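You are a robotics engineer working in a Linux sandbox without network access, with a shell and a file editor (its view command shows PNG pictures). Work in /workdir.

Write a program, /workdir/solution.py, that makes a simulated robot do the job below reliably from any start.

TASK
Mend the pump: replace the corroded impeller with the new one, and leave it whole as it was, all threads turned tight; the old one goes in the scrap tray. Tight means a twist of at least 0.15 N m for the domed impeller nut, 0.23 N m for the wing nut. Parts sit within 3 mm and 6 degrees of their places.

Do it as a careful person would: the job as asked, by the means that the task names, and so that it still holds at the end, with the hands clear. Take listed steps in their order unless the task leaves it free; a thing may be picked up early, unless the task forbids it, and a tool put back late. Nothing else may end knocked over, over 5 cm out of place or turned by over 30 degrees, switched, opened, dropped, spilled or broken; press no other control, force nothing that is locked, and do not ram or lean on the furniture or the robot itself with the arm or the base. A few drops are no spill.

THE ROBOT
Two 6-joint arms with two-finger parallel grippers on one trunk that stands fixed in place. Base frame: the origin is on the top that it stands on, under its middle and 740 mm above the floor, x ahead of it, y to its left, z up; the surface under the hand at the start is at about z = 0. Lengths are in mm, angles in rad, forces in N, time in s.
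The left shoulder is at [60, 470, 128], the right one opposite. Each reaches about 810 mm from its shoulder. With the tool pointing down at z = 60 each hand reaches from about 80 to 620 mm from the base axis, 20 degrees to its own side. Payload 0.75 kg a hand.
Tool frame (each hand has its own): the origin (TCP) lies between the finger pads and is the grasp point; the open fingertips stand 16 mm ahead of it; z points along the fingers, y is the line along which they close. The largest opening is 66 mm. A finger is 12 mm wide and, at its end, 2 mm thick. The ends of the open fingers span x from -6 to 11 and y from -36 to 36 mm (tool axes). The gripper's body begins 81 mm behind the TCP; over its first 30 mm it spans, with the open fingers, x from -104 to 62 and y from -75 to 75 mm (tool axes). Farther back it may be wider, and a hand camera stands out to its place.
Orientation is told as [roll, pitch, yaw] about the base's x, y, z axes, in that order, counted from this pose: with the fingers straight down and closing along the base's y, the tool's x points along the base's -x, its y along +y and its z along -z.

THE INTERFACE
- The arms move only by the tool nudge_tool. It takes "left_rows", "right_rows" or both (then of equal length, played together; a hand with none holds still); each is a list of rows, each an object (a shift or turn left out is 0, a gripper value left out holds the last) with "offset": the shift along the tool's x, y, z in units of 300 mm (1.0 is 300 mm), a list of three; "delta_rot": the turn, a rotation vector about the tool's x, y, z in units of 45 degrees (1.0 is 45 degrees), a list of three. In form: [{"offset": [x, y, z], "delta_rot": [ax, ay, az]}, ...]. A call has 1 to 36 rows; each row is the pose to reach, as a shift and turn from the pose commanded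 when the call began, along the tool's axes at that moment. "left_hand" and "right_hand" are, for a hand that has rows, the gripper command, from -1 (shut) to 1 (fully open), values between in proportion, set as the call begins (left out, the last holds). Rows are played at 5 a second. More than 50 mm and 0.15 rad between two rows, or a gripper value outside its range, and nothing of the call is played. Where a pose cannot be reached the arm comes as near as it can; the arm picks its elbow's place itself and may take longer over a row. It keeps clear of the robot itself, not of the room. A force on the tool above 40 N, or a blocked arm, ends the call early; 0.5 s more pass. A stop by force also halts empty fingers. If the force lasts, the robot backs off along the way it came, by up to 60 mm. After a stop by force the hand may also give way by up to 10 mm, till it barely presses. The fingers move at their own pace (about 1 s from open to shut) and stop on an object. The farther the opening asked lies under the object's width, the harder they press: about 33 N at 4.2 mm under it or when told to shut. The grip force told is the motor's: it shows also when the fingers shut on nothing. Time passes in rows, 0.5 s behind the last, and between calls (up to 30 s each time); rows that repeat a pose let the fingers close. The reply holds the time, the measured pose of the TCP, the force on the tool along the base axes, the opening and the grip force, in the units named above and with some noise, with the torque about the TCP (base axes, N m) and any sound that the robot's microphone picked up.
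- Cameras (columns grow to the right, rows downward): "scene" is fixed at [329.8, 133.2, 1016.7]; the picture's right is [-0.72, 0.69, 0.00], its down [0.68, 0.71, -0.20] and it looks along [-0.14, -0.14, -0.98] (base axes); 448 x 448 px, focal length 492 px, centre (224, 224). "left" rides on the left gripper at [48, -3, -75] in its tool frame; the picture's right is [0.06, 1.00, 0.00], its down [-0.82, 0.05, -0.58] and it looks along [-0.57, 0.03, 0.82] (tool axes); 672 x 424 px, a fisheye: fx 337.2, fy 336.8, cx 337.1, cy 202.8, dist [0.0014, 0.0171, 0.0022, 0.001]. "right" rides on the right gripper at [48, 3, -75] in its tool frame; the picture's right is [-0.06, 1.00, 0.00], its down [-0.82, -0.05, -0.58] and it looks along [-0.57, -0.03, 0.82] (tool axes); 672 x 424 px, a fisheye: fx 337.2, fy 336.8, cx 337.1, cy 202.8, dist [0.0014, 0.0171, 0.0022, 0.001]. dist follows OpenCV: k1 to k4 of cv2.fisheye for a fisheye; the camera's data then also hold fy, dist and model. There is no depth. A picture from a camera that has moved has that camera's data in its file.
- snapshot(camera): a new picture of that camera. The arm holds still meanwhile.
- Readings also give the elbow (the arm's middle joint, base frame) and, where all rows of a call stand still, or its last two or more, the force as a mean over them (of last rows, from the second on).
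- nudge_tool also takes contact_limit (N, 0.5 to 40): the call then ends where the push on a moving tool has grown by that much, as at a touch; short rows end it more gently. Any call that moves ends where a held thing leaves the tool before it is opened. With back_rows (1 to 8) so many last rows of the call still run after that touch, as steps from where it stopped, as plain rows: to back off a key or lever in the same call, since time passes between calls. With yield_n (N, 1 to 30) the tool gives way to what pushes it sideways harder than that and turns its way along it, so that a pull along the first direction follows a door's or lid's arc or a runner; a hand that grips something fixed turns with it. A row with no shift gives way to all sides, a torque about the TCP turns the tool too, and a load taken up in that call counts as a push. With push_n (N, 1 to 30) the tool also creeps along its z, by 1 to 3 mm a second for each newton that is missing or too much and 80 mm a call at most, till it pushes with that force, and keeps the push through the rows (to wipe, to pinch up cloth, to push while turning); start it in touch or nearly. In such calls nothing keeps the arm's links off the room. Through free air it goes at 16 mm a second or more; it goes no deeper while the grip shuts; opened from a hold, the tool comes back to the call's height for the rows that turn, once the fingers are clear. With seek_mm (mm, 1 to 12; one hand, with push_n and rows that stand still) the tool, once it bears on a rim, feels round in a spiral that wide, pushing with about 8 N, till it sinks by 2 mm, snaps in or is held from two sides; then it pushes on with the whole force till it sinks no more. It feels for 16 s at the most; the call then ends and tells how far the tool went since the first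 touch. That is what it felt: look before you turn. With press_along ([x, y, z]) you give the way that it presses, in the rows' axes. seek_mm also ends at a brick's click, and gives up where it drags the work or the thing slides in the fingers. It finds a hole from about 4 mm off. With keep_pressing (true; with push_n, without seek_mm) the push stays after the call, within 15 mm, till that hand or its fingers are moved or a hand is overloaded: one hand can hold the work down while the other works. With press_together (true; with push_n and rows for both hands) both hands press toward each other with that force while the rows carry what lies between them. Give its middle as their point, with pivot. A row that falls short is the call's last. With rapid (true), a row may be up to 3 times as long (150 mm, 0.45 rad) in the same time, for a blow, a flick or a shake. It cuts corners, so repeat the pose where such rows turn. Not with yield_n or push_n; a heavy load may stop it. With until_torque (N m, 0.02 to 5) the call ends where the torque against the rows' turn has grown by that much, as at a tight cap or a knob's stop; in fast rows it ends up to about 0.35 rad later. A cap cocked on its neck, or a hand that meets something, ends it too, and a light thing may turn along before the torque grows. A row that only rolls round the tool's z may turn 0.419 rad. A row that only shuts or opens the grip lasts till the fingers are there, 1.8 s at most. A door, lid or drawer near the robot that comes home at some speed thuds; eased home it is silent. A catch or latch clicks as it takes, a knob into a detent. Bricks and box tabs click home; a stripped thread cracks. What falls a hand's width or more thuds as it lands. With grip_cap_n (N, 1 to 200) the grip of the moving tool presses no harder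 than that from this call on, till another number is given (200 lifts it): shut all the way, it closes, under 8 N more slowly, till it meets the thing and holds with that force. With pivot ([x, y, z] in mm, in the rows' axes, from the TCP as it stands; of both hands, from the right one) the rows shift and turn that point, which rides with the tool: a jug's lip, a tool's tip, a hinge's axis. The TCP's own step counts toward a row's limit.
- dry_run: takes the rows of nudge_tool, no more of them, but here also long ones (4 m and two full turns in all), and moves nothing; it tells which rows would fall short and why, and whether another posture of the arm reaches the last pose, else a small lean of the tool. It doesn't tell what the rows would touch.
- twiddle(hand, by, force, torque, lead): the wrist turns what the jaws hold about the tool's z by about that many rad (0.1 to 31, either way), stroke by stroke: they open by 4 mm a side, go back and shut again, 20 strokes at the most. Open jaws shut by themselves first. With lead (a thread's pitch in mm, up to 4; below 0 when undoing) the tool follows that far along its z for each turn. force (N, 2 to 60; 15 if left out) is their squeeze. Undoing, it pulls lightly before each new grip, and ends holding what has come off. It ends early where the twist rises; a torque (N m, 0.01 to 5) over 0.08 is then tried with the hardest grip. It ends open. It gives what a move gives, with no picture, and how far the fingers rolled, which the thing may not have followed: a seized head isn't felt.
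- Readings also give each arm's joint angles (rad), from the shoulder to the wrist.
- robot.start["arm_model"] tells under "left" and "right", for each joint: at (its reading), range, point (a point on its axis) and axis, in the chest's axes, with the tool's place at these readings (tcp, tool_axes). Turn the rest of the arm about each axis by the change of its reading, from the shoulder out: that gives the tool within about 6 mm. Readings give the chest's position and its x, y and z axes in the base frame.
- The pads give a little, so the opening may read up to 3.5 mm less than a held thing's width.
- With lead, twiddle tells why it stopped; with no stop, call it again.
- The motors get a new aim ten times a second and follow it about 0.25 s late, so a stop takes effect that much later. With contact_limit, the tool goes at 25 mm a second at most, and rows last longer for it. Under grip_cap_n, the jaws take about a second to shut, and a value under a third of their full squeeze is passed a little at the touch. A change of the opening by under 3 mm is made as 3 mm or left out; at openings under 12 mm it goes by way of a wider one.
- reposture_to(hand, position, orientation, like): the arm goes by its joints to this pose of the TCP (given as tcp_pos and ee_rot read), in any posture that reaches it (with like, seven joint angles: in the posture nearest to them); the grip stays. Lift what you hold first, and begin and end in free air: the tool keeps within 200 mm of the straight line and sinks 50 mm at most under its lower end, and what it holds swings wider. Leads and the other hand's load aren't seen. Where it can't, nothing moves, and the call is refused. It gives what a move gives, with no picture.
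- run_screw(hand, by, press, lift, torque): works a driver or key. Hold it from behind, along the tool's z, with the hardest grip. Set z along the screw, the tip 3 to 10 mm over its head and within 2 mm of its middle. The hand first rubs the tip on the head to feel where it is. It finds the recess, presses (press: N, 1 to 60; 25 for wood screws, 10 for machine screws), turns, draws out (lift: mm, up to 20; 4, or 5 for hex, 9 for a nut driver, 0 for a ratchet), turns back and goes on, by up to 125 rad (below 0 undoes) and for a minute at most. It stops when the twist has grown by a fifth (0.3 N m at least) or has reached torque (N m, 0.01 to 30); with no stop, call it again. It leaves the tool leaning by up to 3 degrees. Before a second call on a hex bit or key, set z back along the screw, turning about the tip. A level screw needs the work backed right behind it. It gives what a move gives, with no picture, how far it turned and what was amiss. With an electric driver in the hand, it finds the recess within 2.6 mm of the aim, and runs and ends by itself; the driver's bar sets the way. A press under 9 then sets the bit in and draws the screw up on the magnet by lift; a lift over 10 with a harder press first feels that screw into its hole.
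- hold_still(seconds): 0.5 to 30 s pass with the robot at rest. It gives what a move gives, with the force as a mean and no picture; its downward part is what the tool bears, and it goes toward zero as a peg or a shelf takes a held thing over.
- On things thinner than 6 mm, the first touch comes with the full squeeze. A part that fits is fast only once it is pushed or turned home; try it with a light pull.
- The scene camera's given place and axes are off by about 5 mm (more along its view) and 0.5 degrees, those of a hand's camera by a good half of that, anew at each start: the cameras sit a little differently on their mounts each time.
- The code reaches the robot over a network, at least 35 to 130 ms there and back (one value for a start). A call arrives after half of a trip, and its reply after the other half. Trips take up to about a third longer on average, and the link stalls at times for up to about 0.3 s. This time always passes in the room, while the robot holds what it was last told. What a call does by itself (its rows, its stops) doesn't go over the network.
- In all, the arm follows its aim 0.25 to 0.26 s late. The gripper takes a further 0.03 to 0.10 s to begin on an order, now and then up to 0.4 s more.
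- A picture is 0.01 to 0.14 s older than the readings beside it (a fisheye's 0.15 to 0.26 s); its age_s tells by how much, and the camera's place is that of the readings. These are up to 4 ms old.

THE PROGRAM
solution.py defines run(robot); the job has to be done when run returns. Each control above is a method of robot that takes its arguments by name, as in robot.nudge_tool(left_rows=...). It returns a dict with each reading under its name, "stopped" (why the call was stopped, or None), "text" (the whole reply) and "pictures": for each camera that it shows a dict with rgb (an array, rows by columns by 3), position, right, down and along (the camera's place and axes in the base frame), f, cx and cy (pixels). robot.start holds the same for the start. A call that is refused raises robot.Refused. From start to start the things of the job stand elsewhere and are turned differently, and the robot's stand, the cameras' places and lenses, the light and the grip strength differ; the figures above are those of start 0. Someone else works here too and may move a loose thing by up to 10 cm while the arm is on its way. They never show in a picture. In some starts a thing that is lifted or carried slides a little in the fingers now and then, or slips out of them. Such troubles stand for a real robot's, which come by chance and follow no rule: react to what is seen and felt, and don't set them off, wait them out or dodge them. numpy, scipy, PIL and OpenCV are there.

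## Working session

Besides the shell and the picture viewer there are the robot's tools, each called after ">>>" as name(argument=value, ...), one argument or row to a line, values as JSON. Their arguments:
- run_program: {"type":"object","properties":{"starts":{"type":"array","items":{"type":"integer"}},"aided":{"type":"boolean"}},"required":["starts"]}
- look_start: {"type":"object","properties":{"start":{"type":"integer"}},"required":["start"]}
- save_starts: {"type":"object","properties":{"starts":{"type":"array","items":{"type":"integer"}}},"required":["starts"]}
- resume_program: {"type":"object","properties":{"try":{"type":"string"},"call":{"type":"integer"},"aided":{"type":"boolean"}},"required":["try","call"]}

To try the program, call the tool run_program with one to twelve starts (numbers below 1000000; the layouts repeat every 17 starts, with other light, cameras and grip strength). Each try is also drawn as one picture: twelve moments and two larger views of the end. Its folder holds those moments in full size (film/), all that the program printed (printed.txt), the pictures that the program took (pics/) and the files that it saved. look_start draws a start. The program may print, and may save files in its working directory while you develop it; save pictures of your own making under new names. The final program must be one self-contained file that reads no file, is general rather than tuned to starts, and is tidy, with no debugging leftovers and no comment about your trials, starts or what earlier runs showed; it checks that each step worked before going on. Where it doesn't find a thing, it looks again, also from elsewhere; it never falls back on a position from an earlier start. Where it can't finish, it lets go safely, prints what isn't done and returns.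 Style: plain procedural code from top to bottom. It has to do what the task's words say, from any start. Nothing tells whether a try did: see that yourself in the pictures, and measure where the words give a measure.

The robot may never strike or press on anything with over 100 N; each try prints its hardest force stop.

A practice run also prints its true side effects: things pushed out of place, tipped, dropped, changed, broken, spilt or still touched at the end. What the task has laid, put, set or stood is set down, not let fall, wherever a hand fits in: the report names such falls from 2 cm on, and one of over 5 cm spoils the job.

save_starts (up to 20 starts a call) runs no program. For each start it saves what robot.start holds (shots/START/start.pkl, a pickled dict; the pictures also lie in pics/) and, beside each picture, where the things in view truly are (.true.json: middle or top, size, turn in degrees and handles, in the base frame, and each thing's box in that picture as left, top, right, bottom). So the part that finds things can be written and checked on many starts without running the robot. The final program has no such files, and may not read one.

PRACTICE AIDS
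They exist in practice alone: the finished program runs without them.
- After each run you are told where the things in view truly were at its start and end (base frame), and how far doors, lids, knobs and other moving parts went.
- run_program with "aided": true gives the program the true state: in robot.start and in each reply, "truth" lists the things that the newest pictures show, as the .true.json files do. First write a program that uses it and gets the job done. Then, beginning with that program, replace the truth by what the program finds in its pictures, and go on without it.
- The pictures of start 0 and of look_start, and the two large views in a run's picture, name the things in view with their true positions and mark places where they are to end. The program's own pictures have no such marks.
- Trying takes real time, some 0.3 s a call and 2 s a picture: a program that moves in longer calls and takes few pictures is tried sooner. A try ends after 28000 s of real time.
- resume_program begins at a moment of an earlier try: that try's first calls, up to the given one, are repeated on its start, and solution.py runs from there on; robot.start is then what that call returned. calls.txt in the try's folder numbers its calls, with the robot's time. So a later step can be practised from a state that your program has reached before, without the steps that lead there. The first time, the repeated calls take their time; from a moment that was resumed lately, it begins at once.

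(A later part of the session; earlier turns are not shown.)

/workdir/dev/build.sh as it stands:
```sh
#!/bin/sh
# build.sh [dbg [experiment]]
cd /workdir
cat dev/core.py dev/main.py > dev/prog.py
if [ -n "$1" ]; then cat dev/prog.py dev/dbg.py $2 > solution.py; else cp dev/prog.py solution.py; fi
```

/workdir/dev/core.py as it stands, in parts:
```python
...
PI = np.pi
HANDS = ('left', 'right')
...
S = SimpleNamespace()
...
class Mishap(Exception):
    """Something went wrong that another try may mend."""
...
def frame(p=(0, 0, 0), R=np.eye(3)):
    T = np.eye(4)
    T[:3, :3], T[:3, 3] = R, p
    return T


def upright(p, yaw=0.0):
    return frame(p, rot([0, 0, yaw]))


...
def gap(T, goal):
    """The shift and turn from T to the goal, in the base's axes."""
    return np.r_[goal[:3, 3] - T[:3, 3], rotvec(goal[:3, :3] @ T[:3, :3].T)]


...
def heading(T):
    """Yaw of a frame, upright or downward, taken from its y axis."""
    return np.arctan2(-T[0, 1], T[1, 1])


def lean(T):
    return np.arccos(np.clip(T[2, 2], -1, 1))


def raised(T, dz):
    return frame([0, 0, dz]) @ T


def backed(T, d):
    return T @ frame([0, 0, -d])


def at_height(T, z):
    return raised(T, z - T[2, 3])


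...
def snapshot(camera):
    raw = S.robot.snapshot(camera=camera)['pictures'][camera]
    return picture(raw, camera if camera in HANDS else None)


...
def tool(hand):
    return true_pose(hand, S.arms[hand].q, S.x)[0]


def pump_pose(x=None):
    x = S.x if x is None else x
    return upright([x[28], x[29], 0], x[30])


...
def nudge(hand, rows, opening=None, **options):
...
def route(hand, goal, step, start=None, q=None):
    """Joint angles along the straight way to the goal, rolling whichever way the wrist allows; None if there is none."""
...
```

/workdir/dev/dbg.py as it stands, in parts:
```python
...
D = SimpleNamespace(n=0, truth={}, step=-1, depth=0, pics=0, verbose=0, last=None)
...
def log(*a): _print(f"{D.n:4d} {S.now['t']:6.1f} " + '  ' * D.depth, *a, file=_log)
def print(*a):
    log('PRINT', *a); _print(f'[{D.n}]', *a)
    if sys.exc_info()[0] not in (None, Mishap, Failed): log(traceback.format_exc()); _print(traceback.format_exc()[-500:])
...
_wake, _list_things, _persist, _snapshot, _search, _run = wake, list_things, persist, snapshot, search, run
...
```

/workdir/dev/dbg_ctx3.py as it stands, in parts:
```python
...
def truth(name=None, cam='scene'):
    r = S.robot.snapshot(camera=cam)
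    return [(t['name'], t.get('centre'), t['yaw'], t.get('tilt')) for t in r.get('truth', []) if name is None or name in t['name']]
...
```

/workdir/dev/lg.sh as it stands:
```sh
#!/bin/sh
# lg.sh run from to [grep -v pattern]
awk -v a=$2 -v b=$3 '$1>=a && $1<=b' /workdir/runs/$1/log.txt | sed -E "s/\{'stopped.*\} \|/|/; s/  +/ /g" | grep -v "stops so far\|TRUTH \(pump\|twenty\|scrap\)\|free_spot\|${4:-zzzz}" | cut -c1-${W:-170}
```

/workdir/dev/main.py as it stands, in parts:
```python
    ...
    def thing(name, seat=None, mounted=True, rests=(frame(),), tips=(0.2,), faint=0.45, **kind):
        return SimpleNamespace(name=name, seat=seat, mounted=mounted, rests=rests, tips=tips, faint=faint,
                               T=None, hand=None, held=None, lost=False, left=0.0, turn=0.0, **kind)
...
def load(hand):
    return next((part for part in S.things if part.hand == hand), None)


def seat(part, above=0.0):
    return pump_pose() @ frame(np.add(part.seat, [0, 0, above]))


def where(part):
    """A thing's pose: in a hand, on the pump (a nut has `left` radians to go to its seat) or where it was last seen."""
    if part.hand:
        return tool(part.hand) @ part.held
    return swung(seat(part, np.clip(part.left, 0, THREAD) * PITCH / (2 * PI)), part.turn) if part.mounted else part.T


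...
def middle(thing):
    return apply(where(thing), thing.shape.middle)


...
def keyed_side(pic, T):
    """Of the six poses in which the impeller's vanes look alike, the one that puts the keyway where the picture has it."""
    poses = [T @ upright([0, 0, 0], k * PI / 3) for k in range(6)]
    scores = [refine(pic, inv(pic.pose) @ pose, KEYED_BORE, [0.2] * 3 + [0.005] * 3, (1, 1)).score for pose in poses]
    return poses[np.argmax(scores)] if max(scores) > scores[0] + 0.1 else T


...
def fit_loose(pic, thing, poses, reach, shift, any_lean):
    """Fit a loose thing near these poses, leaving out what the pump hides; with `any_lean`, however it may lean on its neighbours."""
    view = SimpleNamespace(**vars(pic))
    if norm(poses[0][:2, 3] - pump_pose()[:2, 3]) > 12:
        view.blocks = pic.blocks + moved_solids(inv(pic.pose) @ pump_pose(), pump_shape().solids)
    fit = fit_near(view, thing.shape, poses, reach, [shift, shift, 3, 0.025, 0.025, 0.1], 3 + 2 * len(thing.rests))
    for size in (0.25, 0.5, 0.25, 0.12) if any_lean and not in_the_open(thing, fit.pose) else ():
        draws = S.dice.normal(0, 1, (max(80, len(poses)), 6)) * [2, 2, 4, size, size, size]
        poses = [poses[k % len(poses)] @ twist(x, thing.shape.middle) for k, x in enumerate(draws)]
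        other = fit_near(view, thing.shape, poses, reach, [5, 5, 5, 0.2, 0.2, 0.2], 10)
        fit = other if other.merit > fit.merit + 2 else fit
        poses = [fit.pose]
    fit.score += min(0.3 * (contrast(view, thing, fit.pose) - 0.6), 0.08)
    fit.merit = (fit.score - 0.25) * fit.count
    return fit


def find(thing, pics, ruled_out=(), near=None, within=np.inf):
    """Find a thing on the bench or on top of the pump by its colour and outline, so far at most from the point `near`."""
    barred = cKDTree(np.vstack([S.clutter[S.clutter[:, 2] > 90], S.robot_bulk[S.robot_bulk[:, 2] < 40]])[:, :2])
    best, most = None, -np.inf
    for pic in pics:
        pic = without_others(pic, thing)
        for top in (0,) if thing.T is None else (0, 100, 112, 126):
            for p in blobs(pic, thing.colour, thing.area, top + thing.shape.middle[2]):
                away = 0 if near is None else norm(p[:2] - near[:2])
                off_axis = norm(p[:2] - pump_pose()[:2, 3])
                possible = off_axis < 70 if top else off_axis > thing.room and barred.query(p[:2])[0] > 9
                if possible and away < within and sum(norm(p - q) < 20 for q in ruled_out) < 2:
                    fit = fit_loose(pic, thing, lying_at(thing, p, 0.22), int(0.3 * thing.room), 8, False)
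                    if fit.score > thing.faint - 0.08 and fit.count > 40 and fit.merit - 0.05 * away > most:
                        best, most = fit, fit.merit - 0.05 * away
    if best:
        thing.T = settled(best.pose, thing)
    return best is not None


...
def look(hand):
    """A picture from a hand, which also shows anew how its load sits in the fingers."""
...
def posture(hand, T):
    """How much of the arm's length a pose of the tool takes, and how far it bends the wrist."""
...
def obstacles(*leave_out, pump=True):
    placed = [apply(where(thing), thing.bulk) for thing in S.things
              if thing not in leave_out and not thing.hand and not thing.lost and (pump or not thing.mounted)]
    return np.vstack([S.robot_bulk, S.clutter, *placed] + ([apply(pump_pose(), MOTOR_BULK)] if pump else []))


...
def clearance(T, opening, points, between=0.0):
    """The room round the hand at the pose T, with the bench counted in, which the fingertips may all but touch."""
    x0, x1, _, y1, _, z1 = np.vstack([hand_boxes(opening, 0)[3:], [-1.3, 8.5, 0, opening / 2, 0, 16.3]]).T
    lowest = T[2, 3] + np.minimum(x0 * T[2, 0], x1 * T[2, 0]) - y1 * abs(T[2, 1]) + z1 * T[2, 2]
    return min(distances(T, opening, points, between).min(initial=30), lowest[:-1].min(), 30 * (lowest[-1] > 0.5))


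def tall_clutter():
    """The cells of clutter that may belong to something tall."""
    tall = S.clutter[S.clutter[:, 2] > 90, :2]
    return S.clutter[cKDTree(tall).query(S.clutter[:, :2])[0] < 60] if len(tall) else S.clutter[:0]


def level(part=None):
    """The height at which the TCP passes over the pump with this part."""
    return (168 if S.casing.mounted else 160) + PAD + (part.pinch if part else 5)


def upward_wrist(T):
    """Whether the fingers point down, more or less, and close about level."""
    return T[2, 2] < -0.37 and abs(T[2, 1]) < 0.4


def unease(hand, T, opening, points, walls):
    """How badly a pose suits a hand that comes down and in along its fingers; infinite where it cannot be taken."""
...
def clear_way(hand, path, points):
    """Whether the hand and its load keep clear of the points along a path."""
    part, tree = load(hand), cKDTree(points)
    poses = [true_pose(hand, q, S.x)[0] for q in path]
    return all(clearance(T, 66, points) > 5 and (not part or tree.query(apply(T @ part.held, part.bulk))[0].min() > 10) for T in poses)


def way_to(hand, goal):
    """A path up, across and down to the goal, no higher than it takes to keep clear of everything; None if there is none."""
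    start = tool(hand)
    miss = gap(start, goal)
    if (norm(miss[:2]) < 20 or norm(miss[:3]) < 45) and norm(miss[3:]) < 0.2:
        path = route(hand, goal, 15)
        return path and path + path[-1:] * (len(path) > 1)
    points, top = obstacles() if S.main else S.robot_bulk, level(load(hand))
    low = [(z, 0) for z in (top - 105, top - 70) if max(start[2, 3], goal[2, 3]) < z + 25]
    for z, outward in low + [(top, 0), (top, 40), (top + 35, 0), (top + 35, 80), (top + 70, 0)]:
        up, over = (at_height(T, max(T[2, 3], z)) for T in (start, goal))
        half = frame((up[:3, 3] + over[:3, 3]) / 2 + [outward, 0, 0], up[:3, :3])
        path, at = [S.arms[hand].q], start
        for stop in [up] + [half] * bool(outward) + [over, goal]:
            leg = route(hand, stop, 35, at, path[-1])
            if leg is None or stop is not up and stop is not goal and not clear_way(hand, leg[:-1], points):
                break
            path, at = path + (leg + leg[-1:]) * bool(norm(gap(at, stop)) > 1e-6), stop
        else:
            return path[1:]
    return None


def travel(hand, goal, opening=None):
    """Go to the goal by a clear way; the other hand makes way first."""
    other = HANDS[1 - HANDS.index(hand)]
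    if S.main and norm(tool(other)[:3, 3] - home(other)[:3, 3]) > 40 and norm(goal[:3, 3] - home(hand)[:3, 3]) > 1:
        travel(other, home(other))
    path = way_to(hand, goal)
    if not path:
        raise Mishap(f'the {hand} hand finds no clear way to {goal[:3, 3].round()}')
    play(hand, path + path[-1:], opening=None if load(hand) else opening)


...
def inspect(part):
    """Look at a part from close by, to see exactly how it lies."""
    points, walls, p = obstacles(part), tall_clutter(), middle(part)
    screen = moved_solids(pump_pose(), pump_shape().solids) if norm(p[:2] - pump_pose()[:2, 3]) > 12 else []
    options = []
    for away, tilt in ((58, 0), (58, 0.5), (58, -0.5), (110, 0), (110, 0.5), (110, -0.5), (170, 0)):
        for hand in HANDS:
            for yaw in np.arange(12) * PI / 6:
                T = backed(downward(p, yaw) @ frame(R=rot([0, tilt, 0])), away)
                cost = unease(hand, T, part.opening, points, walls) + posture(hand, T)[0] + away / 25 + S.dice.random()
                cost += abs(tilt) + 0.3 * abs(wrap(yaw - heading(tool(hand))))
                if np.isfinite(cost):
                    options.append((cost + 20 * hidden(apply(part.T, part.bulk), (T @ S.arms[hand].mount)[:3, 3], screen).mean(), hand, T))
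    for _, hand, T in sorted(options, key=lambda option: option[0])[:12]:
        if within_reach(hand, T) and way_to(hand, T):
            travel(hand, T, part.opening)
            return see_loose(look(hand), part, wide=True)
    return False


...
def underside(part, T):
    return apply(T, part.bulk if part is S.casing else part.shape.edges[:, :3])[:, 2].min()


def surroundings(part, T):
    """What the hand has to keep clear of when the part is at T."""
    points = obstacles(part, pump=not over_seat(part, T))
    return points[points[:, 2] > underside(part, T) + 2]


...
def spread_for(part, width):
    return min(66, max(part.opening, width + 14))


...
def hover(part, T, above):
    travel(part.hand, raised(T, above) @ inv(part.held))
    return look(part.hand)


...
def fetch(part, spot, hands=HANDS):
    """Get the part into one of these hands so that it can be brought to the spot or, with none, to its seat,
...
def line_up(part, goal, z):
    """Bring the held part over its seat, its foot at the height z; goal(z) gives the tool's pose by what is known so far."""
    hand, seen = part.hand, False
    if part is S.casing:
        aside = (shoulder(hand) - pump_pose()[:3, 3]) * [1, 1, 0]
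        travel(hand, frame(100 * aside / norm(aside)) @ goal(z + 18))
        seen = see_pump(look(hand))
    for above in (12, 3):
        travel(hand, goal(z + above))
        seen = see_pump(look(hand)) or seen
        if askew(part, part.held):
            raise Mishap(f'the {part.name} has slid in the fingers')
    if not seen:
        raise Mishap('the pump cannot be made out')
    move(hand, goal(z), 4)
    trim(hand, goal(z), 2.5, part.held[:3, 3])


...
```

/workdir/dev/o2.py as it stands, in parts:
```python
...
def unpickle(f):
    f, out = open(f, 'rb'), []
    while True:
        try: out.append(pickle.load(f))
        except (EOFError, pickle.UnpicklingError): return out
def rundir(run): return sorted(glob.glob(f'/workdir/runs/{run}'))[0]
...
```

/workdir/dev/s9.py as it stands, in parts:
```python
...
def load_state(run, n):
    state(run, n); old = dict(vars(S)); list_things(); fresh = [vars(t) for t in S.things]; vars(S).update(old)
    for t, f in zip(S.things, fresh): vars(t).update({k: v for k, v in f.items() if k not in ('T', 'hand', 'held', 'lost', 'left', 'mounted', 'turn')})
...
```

View /workdir/runs/046_start254/film.png

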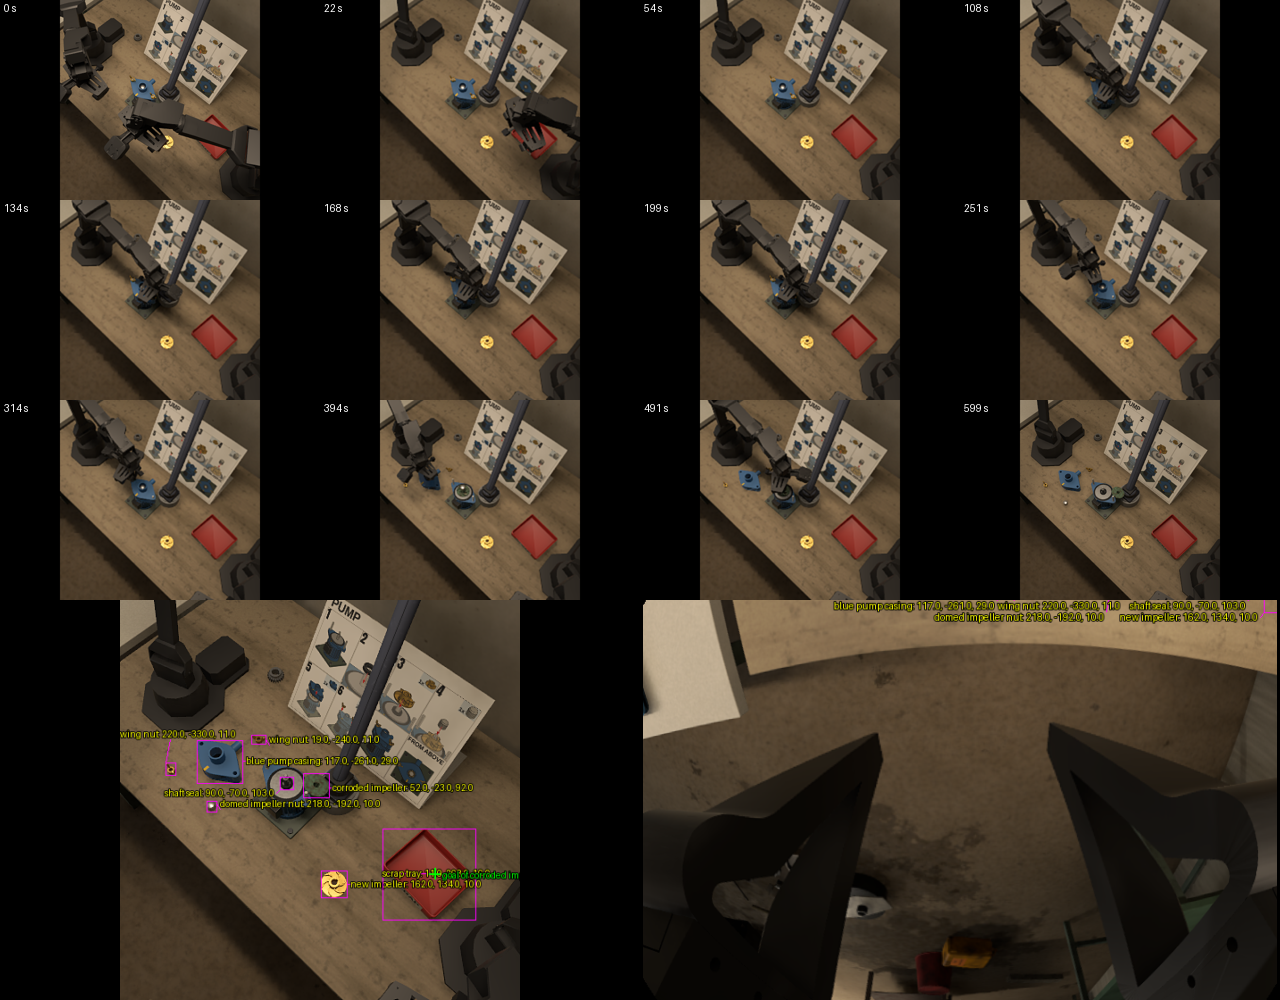

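```bash
cd /workdir/dev && cat > s23.py <<'EOF'
from s9 import *
def last_state(run):
    st = unpickle(rundir(run) + '/states.pkl'); load_state(run, st[-2][0] if st[-1][1] == 99 else st[-1][0])
if __name__ == '__main__':
  for run in sys.argv[1:]:
    last_state(run); part = S.old
    print(run, middle(part), np.degrees(lean(part.T)))
    source, walls = where(part), tall_clutter()
    if abs(underside(part, source)) < 4: source = raised(source, -underside(part, source))
    points = surroundings(part, source)
    for hand in HANDS:
        rows = []
        for h in part.holds:
            T = source @ h.T; op = spread_for(part, h.width)
            if not upward_wrist(T): continue
            out = backed(T, 50)
            room = [clearance(p, op, points, op - 26) for p in (T, backed(T, 12), backed(T, 25), out, raised(out, 45))]
            rows.append((min(room), room, np.degrees(heading(T)), np.degrees(np.arccos(-T[2, 2])), posture(hand, T), unease(hand, T, op, points, walls)))
        for r in sorted(rows, key=lambda r: -r[0])[:6]: print(hand, np.array(r[1]), np.array(r[2:4]), np.array(r[4]), r[5])
EOF
python s23.py 046_start200 046_start254; cd ../runs; ls 046_start200/pics | tail -6;  ls 046_start254/pics | tail -4
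```

```text
046_start200 [67.45 43.89  9.85] 179.99999408488267
left [ 0.    0.    0.    8.8  26.25] [31.89  0.  ] [0.72 1.03] inf
left [0. 0. 0. 0. 0.] [31.89 11.46] [0.76 1.18] inf
left [ 0.    0.    0.    4.78 30.  ] [31.89 11.46] [0.69 0.9 ] inf
left [0. 0. 0. 0. 0.] [31.89 20.63] [0.78 1.32] inf
left [ 0.    0.    0.    0.   21.74] [31.89 20.63] [0.66 0.85] inf
left [0. 0. 0. 0. 0.] [31.89 28.65] [0.81 1.45] inf
right [ 0.    0.    0.    8.8  26.25] [31.89  0.  ] [0.87 1.24] inf
right [0. 0. 0. 0. 0.] [31.89 11.46] [0.83 1.08] inf
right [ 0.    0.    0.    4.78 30.  ] [31.89 11.46] [0.9  1.42] inf
right [0. 0. 0. 0. 0.] [31.89 20.63] [0.8  0.98] inf
right [ 0.    0.    0.    0.   21.74] [31.89 20.63] [0.93 1.59] inf
right [0. 0. 0. 0. 0.] [31.89 28.65] [0.78 0.93] inf
046_start254 [ 53.8  -21.16  93.64] 161.32107402606022
left [ 0.18  6.46 12.21 23.15 30.  ] [-18.95   6.86] [0.91 1.58] inf
left [0. 0. 0. 0. 0.] [100.65  18.68] [0.86 1.43] inf
left [0.  0.  0.  0.  3.2] [100.65  19.97] [0.93 1.72] inf
left [0. 0. 0. 0. 0.] [100.65  23.51] [0.8  1.16] inf
left [0.   0.   0.   0.   9.07] [100.65  24.92] [0.97 1.99] inf
left [0. 0. 0. 0. 0.] [100.65  29.96] [0.74 0.95] inf
right [ 0.18  6.46 12.21 23.15 30.  ] [-18.95   6.86] [0.76 1.14] inf
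right [0. 0. 0. 0. 0.] [100.65  18.68] [0.81 1.36] inf
right [0.  0.  0.  0.  3.2] [100.65  19.97] [0.74 1.09] inf
right [0. 0. 0. 0. 0.] [100.65  23.51] [0.87 1.63] inf
right [0.   0.   0.   0.   9.07] [100.65  24.92] [0.69 0.87] inf
right [0. 0. 0. 0. 0.] [100.65  29.96] [0.92 1.85] inf
311_right.json
311_right.png
313_right.json
313_right.png
317_left.json
317_left.png
308_left.json
308_left.png
313_right.json
313_right.png
```

```bash
cd /workdir/dev && cat > xe.py <<'EOF'
def edge_drops(part, cases):
    def ready(part): fetch(part, None, [S.main] if part.threaded else HANDS)
    name = {'new': 'new impeller', 'cor': 'corroded impeller', 'cas': 'blue pump casing', 'dom': 'domed impeller nut', 'win': 'wing nut'}[part.name[:3]]
    for k, (angle, r, foot) in enumerate(cases):
        log(f'======== drop {k} {part.name}')
        pickle.dump((D.n, 50 + k, {k: v for k, v in vars(S).items() if k not in ('robot', 'now')}), open('states.pkl', 'ab'))
        try:
            _persist(ready, part)
            hand = part.hand; d = np.array([np.cos(np.radians(angle)), np.sin(np.radians(angle)), 0])
            at = lambda r: frame(r * d) @ at_height(seat(part), foot) @ inv(part.held)
            try: travel(hand, at(r))
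            except Mishap as m: print('slip on the way', m)
            if part.hand:
                part.T, part.hand, part.lost = where(part), None, True
                nudge(hand, [{}] * 6, 66)
            snapshot('scene'); t0 = S.now['t']; known = D.truth[name][-1]
            print(f'drop {k} {angle} r {r} foot {foot}: lands at', (np.array(known[:3]) - [*np.round(D.truth['corroded impeller'][0][:2] if part is S.old else PUMP), 0]), 'tilt', known[4])
            _persist(ready, part)
            print(f'   recovered in {S.now["t"] - t0:.0f} s')
        except Failed as f:
            print(f'drop {k} {part.name}: FAILED {f}', D.truth[name][-1])
            pickle.dump((D.n, 80 + k, {k: v for k, v in vars(S).items() if k not in ('robot', 'now')}), open('states.pkl', 'ab'))
            raise SystemExit
    raise SystemExit
EOF
grep "==== step" ../runs/046_start221/log.txt ../runs/046_start205/log.txt | grep "step [345678]"
cat xe.py > x30.py; cat >> x30.py <<'EOF'
PUMP = (140, -70)
RESUME = ('046_start221', 283, 6)
def prepare(): edge_drops(S.new, [(-42, 48, 104), (-42, 60, 104), (-42, 30, 143), (-42, 16, 143), (-42, 48, 160), (-42, 60, 160), (-42, 30, 160), (-42, 16, 160)])
EOF
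```

```text
../runs/046_start221/log.txt: 176  382.4  ======== step 3 lay_aside casing cpu 39
../runs/046_start221/log.txt: 198  416.5  ======== step 4 lay_aside domed nut cpu 43
../runs/046_start221/log.txt: 265  546.6  ======== step 5 scrap corroded impeller cpu 47
../runs/046_start221/log.txt: 287  591.3  ======== step 6 push_on new impeller cpu 57
../runs/046_start221/log.txt: 314  635.4  ======== step 7 screw_on domed nut cpu 61
../runs/046_start221/log.txt: 400  789.4  ======== step 8 push_on casing cpu 65
../runs/046_start205/log.txt: 157  357.5  ======== step 3 lay_aside casing cpu 33
../runs/046_start205/log.txt: 178  395.1  ======== step 4 lay_aside domed nut cpu 41
../runs/046_start205/log.txt: 251  532.2  ======== step 5 scrap corroded impeller cpu 45
../runs/046_start205/log.txt: 276  574.5  ======== step 6 push_on new impeller cpu 52
../runs/046_start205/log.txt: 305  627.0  ======== step 7 screw_on domed nut cpu 58
../runs/046_start205/log.txt: 396  788.8  ======== step 8 push_on casing cpu 63
```

```bash
cd /workdir/dev && sed -i 's/221., 283, 6/221'"'"', 287, 6/' x30.py && tail -3 x30.py && ./build.sh dbg dev/x30.py
```

```text
PUMP = (140, -70)
RESUME = ('046_start221', 287, 6)
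def prepare(): edge_drops(S.new, [(-42, 48, 104), (-42, 60, 104), (-42, 30, 143), (-42, 16, 143), (-42, 48, 160), (-42, 60, 160), (-42, 30, 160), (-42, 16, 160)])
```

>>> resume_program(
  try="046_start221",
  call=287,
  aided=true,
)

```text
start 221: the program ran to its end; ended at 1129 s after 270 calls; force stops 0; side effects: pm impeller on the floor; pm impeller was dropped, not set down; picture: runs/047_start221/film.png
truly, at the start (base frame, mm): new impeller middle [273.0, -111.0, 10.0], turned -17.0 degrees; blue pump casing middle [128.0, -70.0, 125.0], turned 90.0 degrees; domed impeller nut middle [140.0, -70.0, 136.0], turned 90.0 degrees; wing nut middle [140.0, -128.0, 138.0], turned 90.0 degrees; wing nut middle [140.0, -12.0, 138.0], turned 90.0 degrees; scrap top [191.0, 166.0, 4.0], turned 168.0 degrees; scrap tray middle [191.0, 166.0, 16.0], turned 168.0 degrees
truly, at the end (base frame, mm): shaft seal middle [140.0, -70.0, 103.0], turned 90.0 degrees; blue pump casing middle [64.0, -258.0, 29.0], turned 119.0 degrees; domed impeller nut middle [183.0, -261.0, 10.0], turned 126.0 degrees; wing nut middle [242.0, -341.0, 11.0], turned -91.0 degrees; wing nut middle [269.0, -265.0, 13.0], turned -76.0 degrees; corroded impeller middle [202.0, 156.0, 14.0], turned 59.0 degrees; scrap top [191.0, 166.0, 4.0], turned 168.0 degrees; scrap tray middle [191.0, 166.0, 16.0], turned 168.0 degrees
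[303] drop 0 -42 r 48 foot 104: lands at [ 41. -80.  13.] tilt 159
[364]    recovered in 118 s
[367] drop 1 -42 r 60 foot 104: lands at [ 127. -176.   14.] tilt 150
[383] Mishap: the right arm cannot reach [ 279. -149.   24.].
[408]    recovered in 77 s
[411] drop 2 -42 r 30 foot 143: lands at [145. -77.  10.] tilt 180
[419] Mishap: the new impeller lies otherwise than it seemed.
[436] Mishap: it does not come to stand.
[462]    recovered in 92 s
[465] drop 3 -42 r 16 foot 143: lands at [ 14. -15. 128.] tilt 58
[471] Mishap: the new impeller lies otherwise than it seemed.
[481]    recovered in 34 s
[484] drop 4 -42 r 48 foot 160: lands at [132. -91.  10.] tilt 180
[491] Mishap: the new impeller lies otherwise than it seemed.
[527]    recovered in 85 s
[531] drop 5 -42 r 60 foot 160: lands at [  31.  912. -702.] tilt 99
[557] drop 5 new impeller: FAILED the new impeller is nowhere to be seen (435.0, 986.0, -730.0, -22.0, 180)
end t 1128.1 calls 557 cpu 91
```

```bash
cd /workdir/dev && W=190 ./lg.sh 047_start221 367 462 "fit \|trim\|travel\|TRUTH [^n]" | cut -c1-190 | head -120
```

```text
 367 749.1 PRINT drop 1 -42 r 60 foot 104: lands at [ 127. -176. 14.] tilt 150
 367 749.1 > hunt new impeller
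 369 752.0 - find new impeller [pic369] [] [ 182.4 -108.7 114.4] 200 => True 
 369 752.0 > inspect new impeller
 371 757.0 - keyed_side pic371 [ 265. -239.2 23.5] yaw 8.3 lean 30.8 => [ 265. -239.2 23.5] yaw 68.7 lean 30.8 
 371 757.0 - see_loose pic371 new impeller => True 
 371 757.0 - plan new impeller left None => [None, inf] 
 371 757.0 - plan new impeller right None => [None, inf] 
 371 757.0 - plan new impeller left [290. 0. 0.] False => [ns, 66.66] 
 371 757.0 - plan new impeller right [ 290. -140. 0.] False => [ns, 26.61] 
 371 757.0 > take new impeller right ns
 373 766.6 - keyed_side pic373 [ 265.5 -240.9 24. ] yaw 67.0 lean 29.9 => [ 265.5 -240.9 24. ] yaw 67.0 lean 29.9 
 373 766.6 - see_loose pic373 new impeller => True 
 375 768.6 - keyed_side pic375 [ 265. -240.4 23.4] yaw 67.7 lean 29.4 => [ 265. -240.4 23.4] yaw 67.7 lean 29.4 
 375 768.6 - see_loose pic375 new impeller => True 
 377 772.1 - shut_on right 55 2.50 => None r [ 271.7 -247.6 30.4] yaw -58.8 lean 26.1 q6 1.42 F [-0.9, 0.3, -0.5] T [0.02, -0.05, -0.02] w 54.9 g 32.3
 378 772.1 - keyed_side pic378 [ 265. -240.7 23.6] yaw 66.9 lean 29.1 => [ 265. -240.7 23.6] yaw 66.9 lean 29.1 
 379 772.1 TRUTH new impeller (283.0, -252.0, 53.0, -24.0, 150)
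 379 774.2 - target_now new impeller None => None 
 379 774.2 > put_aside new impeller [right]
 379 774.2 - target_now new impeller [ 290. -140. 0.] => [ 289.9 -149.6 26.3] yaw -62.6 lean 72.8 
 379 774.2 > hover new impeller [ 289.9 -149.6 26.3] yaw -62.6 lean 72.8 60
 380 774.2 TRUTH new impeller (291.0, -141.0, 89.0, -151.0, 73)
 381 781.7 - keyed_side pic381 [ 287.7 -149.2 86.1] yaw -60.5 lean 71.3 => [ 287.7 -149.2 86.1] yaw -60.5 lean 71.3 
 381 781.7 > set_down new impeller [ 289.9 -149.6 26.3] yaw -62.6 lean 72.8
 381 781.7 > hover new impeller [ 289.9 -149.6 26.3] yaw -62.6 lean 72.8 14
 382 781.7 TRUTH new impeller (292.0, -141.0, 45.0, -153.0, 74)
 383 783.9 TRUTH new impeller (292.0, -141.0, 44.0, -153.0, 74)
 383 783.9 - keyed_side pic383 [ 288.7 -149.2 41. ] yaw -60.1 lean 71.8 => [ 288.7 -149.2 41. ] yaw 90.4 lean 71.8 
 383 783.9 PRINT Mishap: the right arm cannot reach [ 279. -149. 24.].
 383 783.9 > back_off
 384 783.9 TRUTH new impeller (292.0, -140.0, 95.0, -153.0, 74)
 384 787.1 - target_now new impeller None => None 
 384 787.1 > put_aside new impeller [right]
 384 787.1 - target_now new impeller [ 290. -140. 0.] => [ 290. -149.6 26.3] yaw 90.4 lean 72.8 
 384 787.1 > hover new impeller [ 290. -149.6 26.3] yaw 90.4 lean 72.8 60
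 385 787.1 TRUTH new impeller (293.0, -141.0, 89.0, -155.0, 75)
 386 788.3 - keyed_side pic386 [ 290.1 -149.8 85.7] yaw 90.8 lean 72.2 => [ 290.1 -149.8 85.7] yaw 90.8 lean 72.2 
 386 788.3 > set_down new impeller [ 290. -149.6 26.3] yaw 90.4 lean 72.8
 386 788.3 > hover new impeller [ 290. -149.6 26.3] yaw 90.4 lean 72.8 14
 387 788.3 TRUTH new impeller (293.0, -141.0, 44.0, -156.0, 75)
 388 790.4 - keyed_side pic388 [ 290. -149.7 40.8] yaw 90.9 lean 72.3 => [ 290. -149.7 40.8] yaw 90.9 lean 72.3 
 389 790.4 TRUTH new impeller (294.0, -141.0, 33.0, -159.0, 76)
 390 792.2 TRUTH new impeller (293.0, -141.0, 30.0, -158.0, 76)
 391 793.6 TRUTH new impeller (294.0, -140.0, 30.0, -157.0, 75)
 392 795.0 TRUTH new impeller (295.0, -139.0, 30.0, -157.0, 75)
 392 796.6 - press right 4.50 => None | r [ 291.1 -152.7 37.9] yaw 87.9 lean 62.0 q6 -2.75 F [-0.7, -2.9, 9.4] T [0.09, 0.07, 0.01] w 54.9 g 32.5
 392 796.6 > release new impeller
 393 796.6 TRUTH new impeller (295.0, -139.0, 30.0, -157.0, 74)
 394 797.6 TRUTH new impeller (294.0, -167.0, 10.0, -123.0, 0)
 396 800.8 - see_loose pic396 new impeller => False 
 396 800.8 > hunt new impeller
 398 807.6 - find new impeller [pic398] [] [ 292.1 -137.9 29.6] 200 => True 
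 398 807.6 > inspect new impeller
 400 811.7 - keyed_side pic400 [ 291.7 -165.3 -0.7] yaw 57.3 lean 0.7 => [ 291.7 -165.3 -0.7] yaw -122.7 lean 0.7 
 400 811.7 - see_loose pic400 new impeller => True 
 400 811.7 - plan new impeller left None => [None, inf] 
 400 811.7 - plan new impeller right None => [ns, 1.36] 
 400 811.7 > take new impeller right ns
 402 817.9 - keyed_side pic402 [ 291.4 -166.2 0.5] yaw -122.7 lean 0.4 => [ 291.4 -166.2 0.5] yaw -122.7 lean 0.4 
 402 817.9 - see_loose pic402 new impeller => True 
 404 820.0 - keyed_side pic404 [ 291. -166. 0.7] yaw -122.3 lean 1.0 => [ 291. -166. 0.7] yaw -122.3 lean 1.0 
 404 820.0 - see_loose pic404 new impeller => True 
 406 821.9 TRUTH new impeller (293.0, -166.0, 10.0, -123.0, 0)
 406 823.5 - shut_on right 22.30 2.50 => None r [ 291.6 -162.7 31.1] yaw 72.9 lean 0.2 q6 -0.38 F [-0.3, 0.7, -0.9] T [0.03, -0.05, 0.01] w 22.4 g 33.4
 407 823.5 - keyed_side pic407 [ 290.9 -164.8 -0.5] yaw -122.5 lean 0.2 => [ 290.9 -164.8 -0.5] yaw -122.5 lean 0.2 
 408 823.5 TRUTH new impeller (293.0, -167.0, 53.0, -123.0, 0)
 408 825.7 - target_now new impeller None => [137.1 -68.5 107. ] yaw 90.2 lean 0.0 
 408 825.7 PRINT recovered in 77 s
 408 825.7 ======== drop 2 new impeller
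 408 825.7 - target_now new impeller None => [137.1 -68.5 107. ] yaw 90.2 lean 0.0 
 409 825.7 TRUTH new impeller (163.0, -92.0, 152.0, 90.0, 0)
 410 833.2 TRUTH new impeller (285.0, -147.0, 10.0, 121.0, 180)
 411 835.6 PRINT drop 2 -42 r 30 foot 143: lands at [145. -77. 10.] tilt 180
 411 835.6 > hunt new impeller
 413 837.7 - find new impeller [pic413] [] [160. -89.6 152.6] 200 => True 
 413 837.7 > inspect new impeller
 415 841.9 - keyed_side pic415 [ 282.3 -145.7 20.4] yaw 46.1 lean 0.4 => [ 282.3 -145.7 20.4] yaw 46.1 lean 0.4 
 415 841.9 - see_loose pic415 new impeller => True 
 415 841.9 - plan new impeller left None => [None, inf] 
 415 841.9 - plan new impeller right None => [None, inf] 
 415 841.9 - plan new impeller left [290. 0. 0.] False => [ns, 27.57] 
 415 841.9 - plan new impeller right [ 290. -140. 0.] False => [ns, 27.10] 
 415 841.9 > take new impeller right ns
 417 849.0 - keyed_side pic417 [ 281.8 -147.6 19.1] yaw 47.3 lean 0.5 => [ 281.8 -147.6 19.1] yaw 47.3 lean 0.5 
 417 849.0 - see_loose pic417 new impeller => True 
 419 851.0 - keyed_side pic419 [ 281.9 -147.1 19.3] yaw 45.7 lean 0.6 => [ 281.9 -147.1 19.3] yaw -74.3 lean 0.6 
 419 851.0 - see_loose pic419 new impeller => True 
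 419 851.0 PRINT Mishap: the new impeller lies otherwise than it seemed.
 419 851.0 > back_off
 421 855.5 - plan new impeller left None => [None, inf] 
 421 855.5 - plan new impeller right None => [None, inf] 
 421 855.5 - plan new impeller left [290. 0. 0.] False => [ns, 27.62] 
 421 855.5 - plan new impeller right [ 290. -140. 0.] False => [ns, 27.10] 
 421 855.5 > take new impeller right ns
 423 860.8 - keyed_side pic423 [ 282. -147.3 19.1] yaw -74.0 lean 0.6 => [ 282. -147.3 19.1] yaw -74.0 lean 0.6 
 423 860.8 - see_loose pic423 new impeller => True 
 425 862.8 - keyed_side pic425 [ 281.9 -147. 19.2] yaw -72.5 lean 0.5 => [ 281.9 -147. 19.2] yaw -72.5 lean 0.5 
 425 862.8 - see_loose pic425 new impeller => True 
 428 865.7 TRUTH new impeller (285.0, -148.0, 10.0, 121.0, 180)
 428 867.2 - shut_on right 55 2.50 => None r [ 292.6 -149.8 21.9] yaw -12.4 lean 43.5 q6 0.65 F [0.7, 0.4, 0.8] T [-0.04, 0.06, 0.01] w 55.3 g 32.7
 429 867.2 - keyed_side pic429 [ 281.9 -147.8 19.5] yaw -72.5 lean 0.4 => [ 281.9 -147.8 19.5] yaw -72.5 lean 0.4 
 430 867.2 TRUTH new impeller (312.0, -154.0, 42.0, 122.0, 180)
 430 869.4 - target_now new impeller None => None 
 430 869.4 > put_aside new impeller [right]
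 430 869.4 - target_now new impeller [ 290. -140. 0.] => [ 290. -149.6 26.3] yaw 117.7 lean 72.8 
 430 869.4 > hover new impeller [ 290. -149.6 26.3] yaw 117.7 lean 72.8 60
 431 869.4 TRUTH new impeller (292.0, -143.0, 90.0, 164.0, 73)
 432 875.6 - keyed_side pic432 [ 289. -151.5 86.7] yaw 119.9 lean 70.5 => [ 289. -151.5 86.7] yaw 90.7 lean 70.5 
 432 875.6 > set_down new impeller [ 290. -149.6 26.3] yaw 117.7 lean 72.8
 432 875.6 > hover new impeller [ 290. -149.6 26.3] yaw 117.7 lean 72.8 14
 433 875.6 TRUTH new impeller (295.0, -137.0, 52.0, -173.0, 74)
 434 879.5 - keyed_side pic434 [ 291.6 -147.8 47.7] yaw 120.8 lean 71.3 => [ 291.6 -147.8 47.7] yaw 120.8 lean 71.3 
 435 879.5 TRUTH new impeller (295.0, -138.0, 53.0, -174.0, 72)
 436 881.6 TRUTH new impeller (295.0, -138.0, 53.0, -173.0, 72)
 436 883.0 - press right 4.50 => None | r [ 301.6 -151. 53.1] yaw 120.0 lean 84.3 q6 -1.62 F [-10.9, -8.2, 30.4] T [-1.68, -0.74, -0.83] w 55.3 g 32.1
 436 883.0 PRINT Mishap: it does not come to stand.
 436 883.0 > back_off
 437 883.0 TRUTH new impeller (295.0, -138.0, 84.0, -175.0, 74)
 437 885.8 - target_now new impeller None => None 
```

```bash
cd /workdir/dev && python - <<'EOF'
m = open('main.py').read()
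a = m.index('def way_to(hand, goal):'); b = m.index('def travel(hand, goal')
m = m[:a] + '''def off_axis(p):
    return norm(p[:2] - pump_pose()[:2, 3])


def round_pump(part, inner, outer):
    """Stops for a load between a pose over the pump and one beside it. It crosses the pump's edge between the studs
    and on the side away from the trunk, where the bench is open, and goes round from there."""
    pump = pump_pose() @ upright([0, 0, 0], PI * (inv(pump_pose())[1, 3] > 0))
    p, q = ((inv(pump) @ T @ part.held)[:2, 3] for T in (inner, outer))
    first, last = np.clip(np.arctan2(*(p + 0.1 * q)), -0.7, 0.7), np.arctan2(*q)
    angles, r = np.linspace(first, last, int(abs(last - first) / 0.8) + 2)[:-1], 85 + 0.7 * part.room
    return [frame(pump[:3, :2] @ (r * np.array([np.sin(a), np.cos(a)]) - p)) @ inner for a in angles[:int(abs(last - first) > 0.05) * 9]]


def ways(hand, start, goal):
    """Ways up, across and down to the goal, each as the stops before it; the lower and safer ones come first."""
    part = load(hand)
    top = level(part)
    lifted = lambda T, z: at_height(T, max(T[2, 3], z))
    inner, outer = sorted((start, goal), key=lambda T: off_axis(T[:3, 3]))
    if part and off_axis(inner[:3, 3]) < 75 < off_axis(outer[:3, 3]):
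        for z in (max(top - 90, outer[2, 3]), top):
            stops = [lifted(inner, top)] + [at_height(T, z if k else top) for k, T in enumerate(round_pump(part, inner, outer))] + [lifted(outer, z)]
            yield stops if inner is start else stops[::-1]
    low = [(z, 0) for z in (top - 105, top - 70) if max(start[2, 3], goal[2, 3]) < z + 25]
    for z, outward in low + [(top, 0), (top, 40), (top + 35, 0), (top + 35, 80), (top + 70, 0)]:
        up, over = lifted(start, z), lifted(goal, z)
        yield [up] + [frame((up[:3, 3] + over[:3, 3]) / 2 + [outward, 0, 0], up[:3, :3])] * bool(outward) + [over]


def way_to(hand, goal):
    """A path to the goal that keeps clear of everything; None if there is none."""
    start = tool(hand)
    miss = gap(start, goal)
    if (norm(miss[:2]) < 20 or norm(miss[:3]) < 45) and norm(miss[3:]) < 0.2:
        path = route(hand, goal, 15)
        return path and path + path[-1:] * (len(path) > 1)
    points = obstacles() if S.main else S.robot_bulk
    for stops in ways(hand, start, goal):
        path, at = [S.arms[hand].q], start
        for stop in stops + [goal]:
            leg = route(hand, stop, 35, at, path[-1])
            if leg is None or stop is not stops[0] and stop is not goal and not clear_way(hand, leg[:-1], points):
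                break
            path, at = path + (leg + leg[-1:]) * bool(norm(gap(at, stop)) > 1e-6), stop
        else:
            return path[1:]
    return None


''' + m[b:]
m = m.replace('''    poses = [T @ upright([0, 0, 0], k * PI / 3) for k in range(6)]
''', '''    poses = [T @ upright([0, 0, 0], k * PI / 3) for k in range(6 if lean(T) < 0.7 else 1)]
''')
m = m.replace('''    travel(part.hand, raised(T, above) @ inv(part.held))
    return look(part.hand)
''', '''    held = part.held
    travel(part.hand, raised(T, above) @ inv(held))
    pic = look(part.hand)
    if norm(gap(held, part.held)[3:]) > 0.3:
        raise Mishap(f'the {part.name} has slid in the fingers')
    return pic
''')
m = m.replace("frame(100 * aside / norm(aside))", "frame(135 * aside / norm(aside))")
m = m.replace("if norm(poses[0][:2, 3] - pump_pose()[:2, 3]) > 12:", "if off_axis(poses[0][:3, 3]) > 12:")
m = m.replace('''                off_axis = norm(p[:2] - pump_pose()[:2, 3])
                possible = off_axis < 70 if top else off_axis > thing.room and''', '''                possible = off_axis(p) < 70 if top else off_axis(p) > thing.room and''')
m = m.replace("if norm(p[:2] - pump_pose()[:2, 3]) > 12 else []", "if off_axis(p) > 12 else []")
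m = m.replace('''def off_axis(p):
    return norm(p[:2] - pump_pose()[:2, 3])


''', '')
m = m.replace('''def where(part):''', '''def off_axis(p):
    return norm(p[:2] - pump_pose()[:2, 3])


def where(part):''')
open('main.py', 'w').write(m)
EOF
grep -n "off_axis" main.py; ./build.sh dbg
```

```text
78:def off_axis(p):
266:    if off_axis(poses[0][:3, 3]) > 12:
289:                possible = off_axis(p) < 70 if top else off_axis(p) > thing.room and barred.query(p[:2])[0] > 9
463:    inner, outer = sorted((start, goal), key=lambda T: off_axis(T[:3, 3]))
464:    if part and off_axis(inner[:3, 3]) < 75 < off_axis(outer[:3, 3]):
555:    screen = moved_solids(pump_pose(), pump_shape().solids) if off_axis(p) > 12 else []
```

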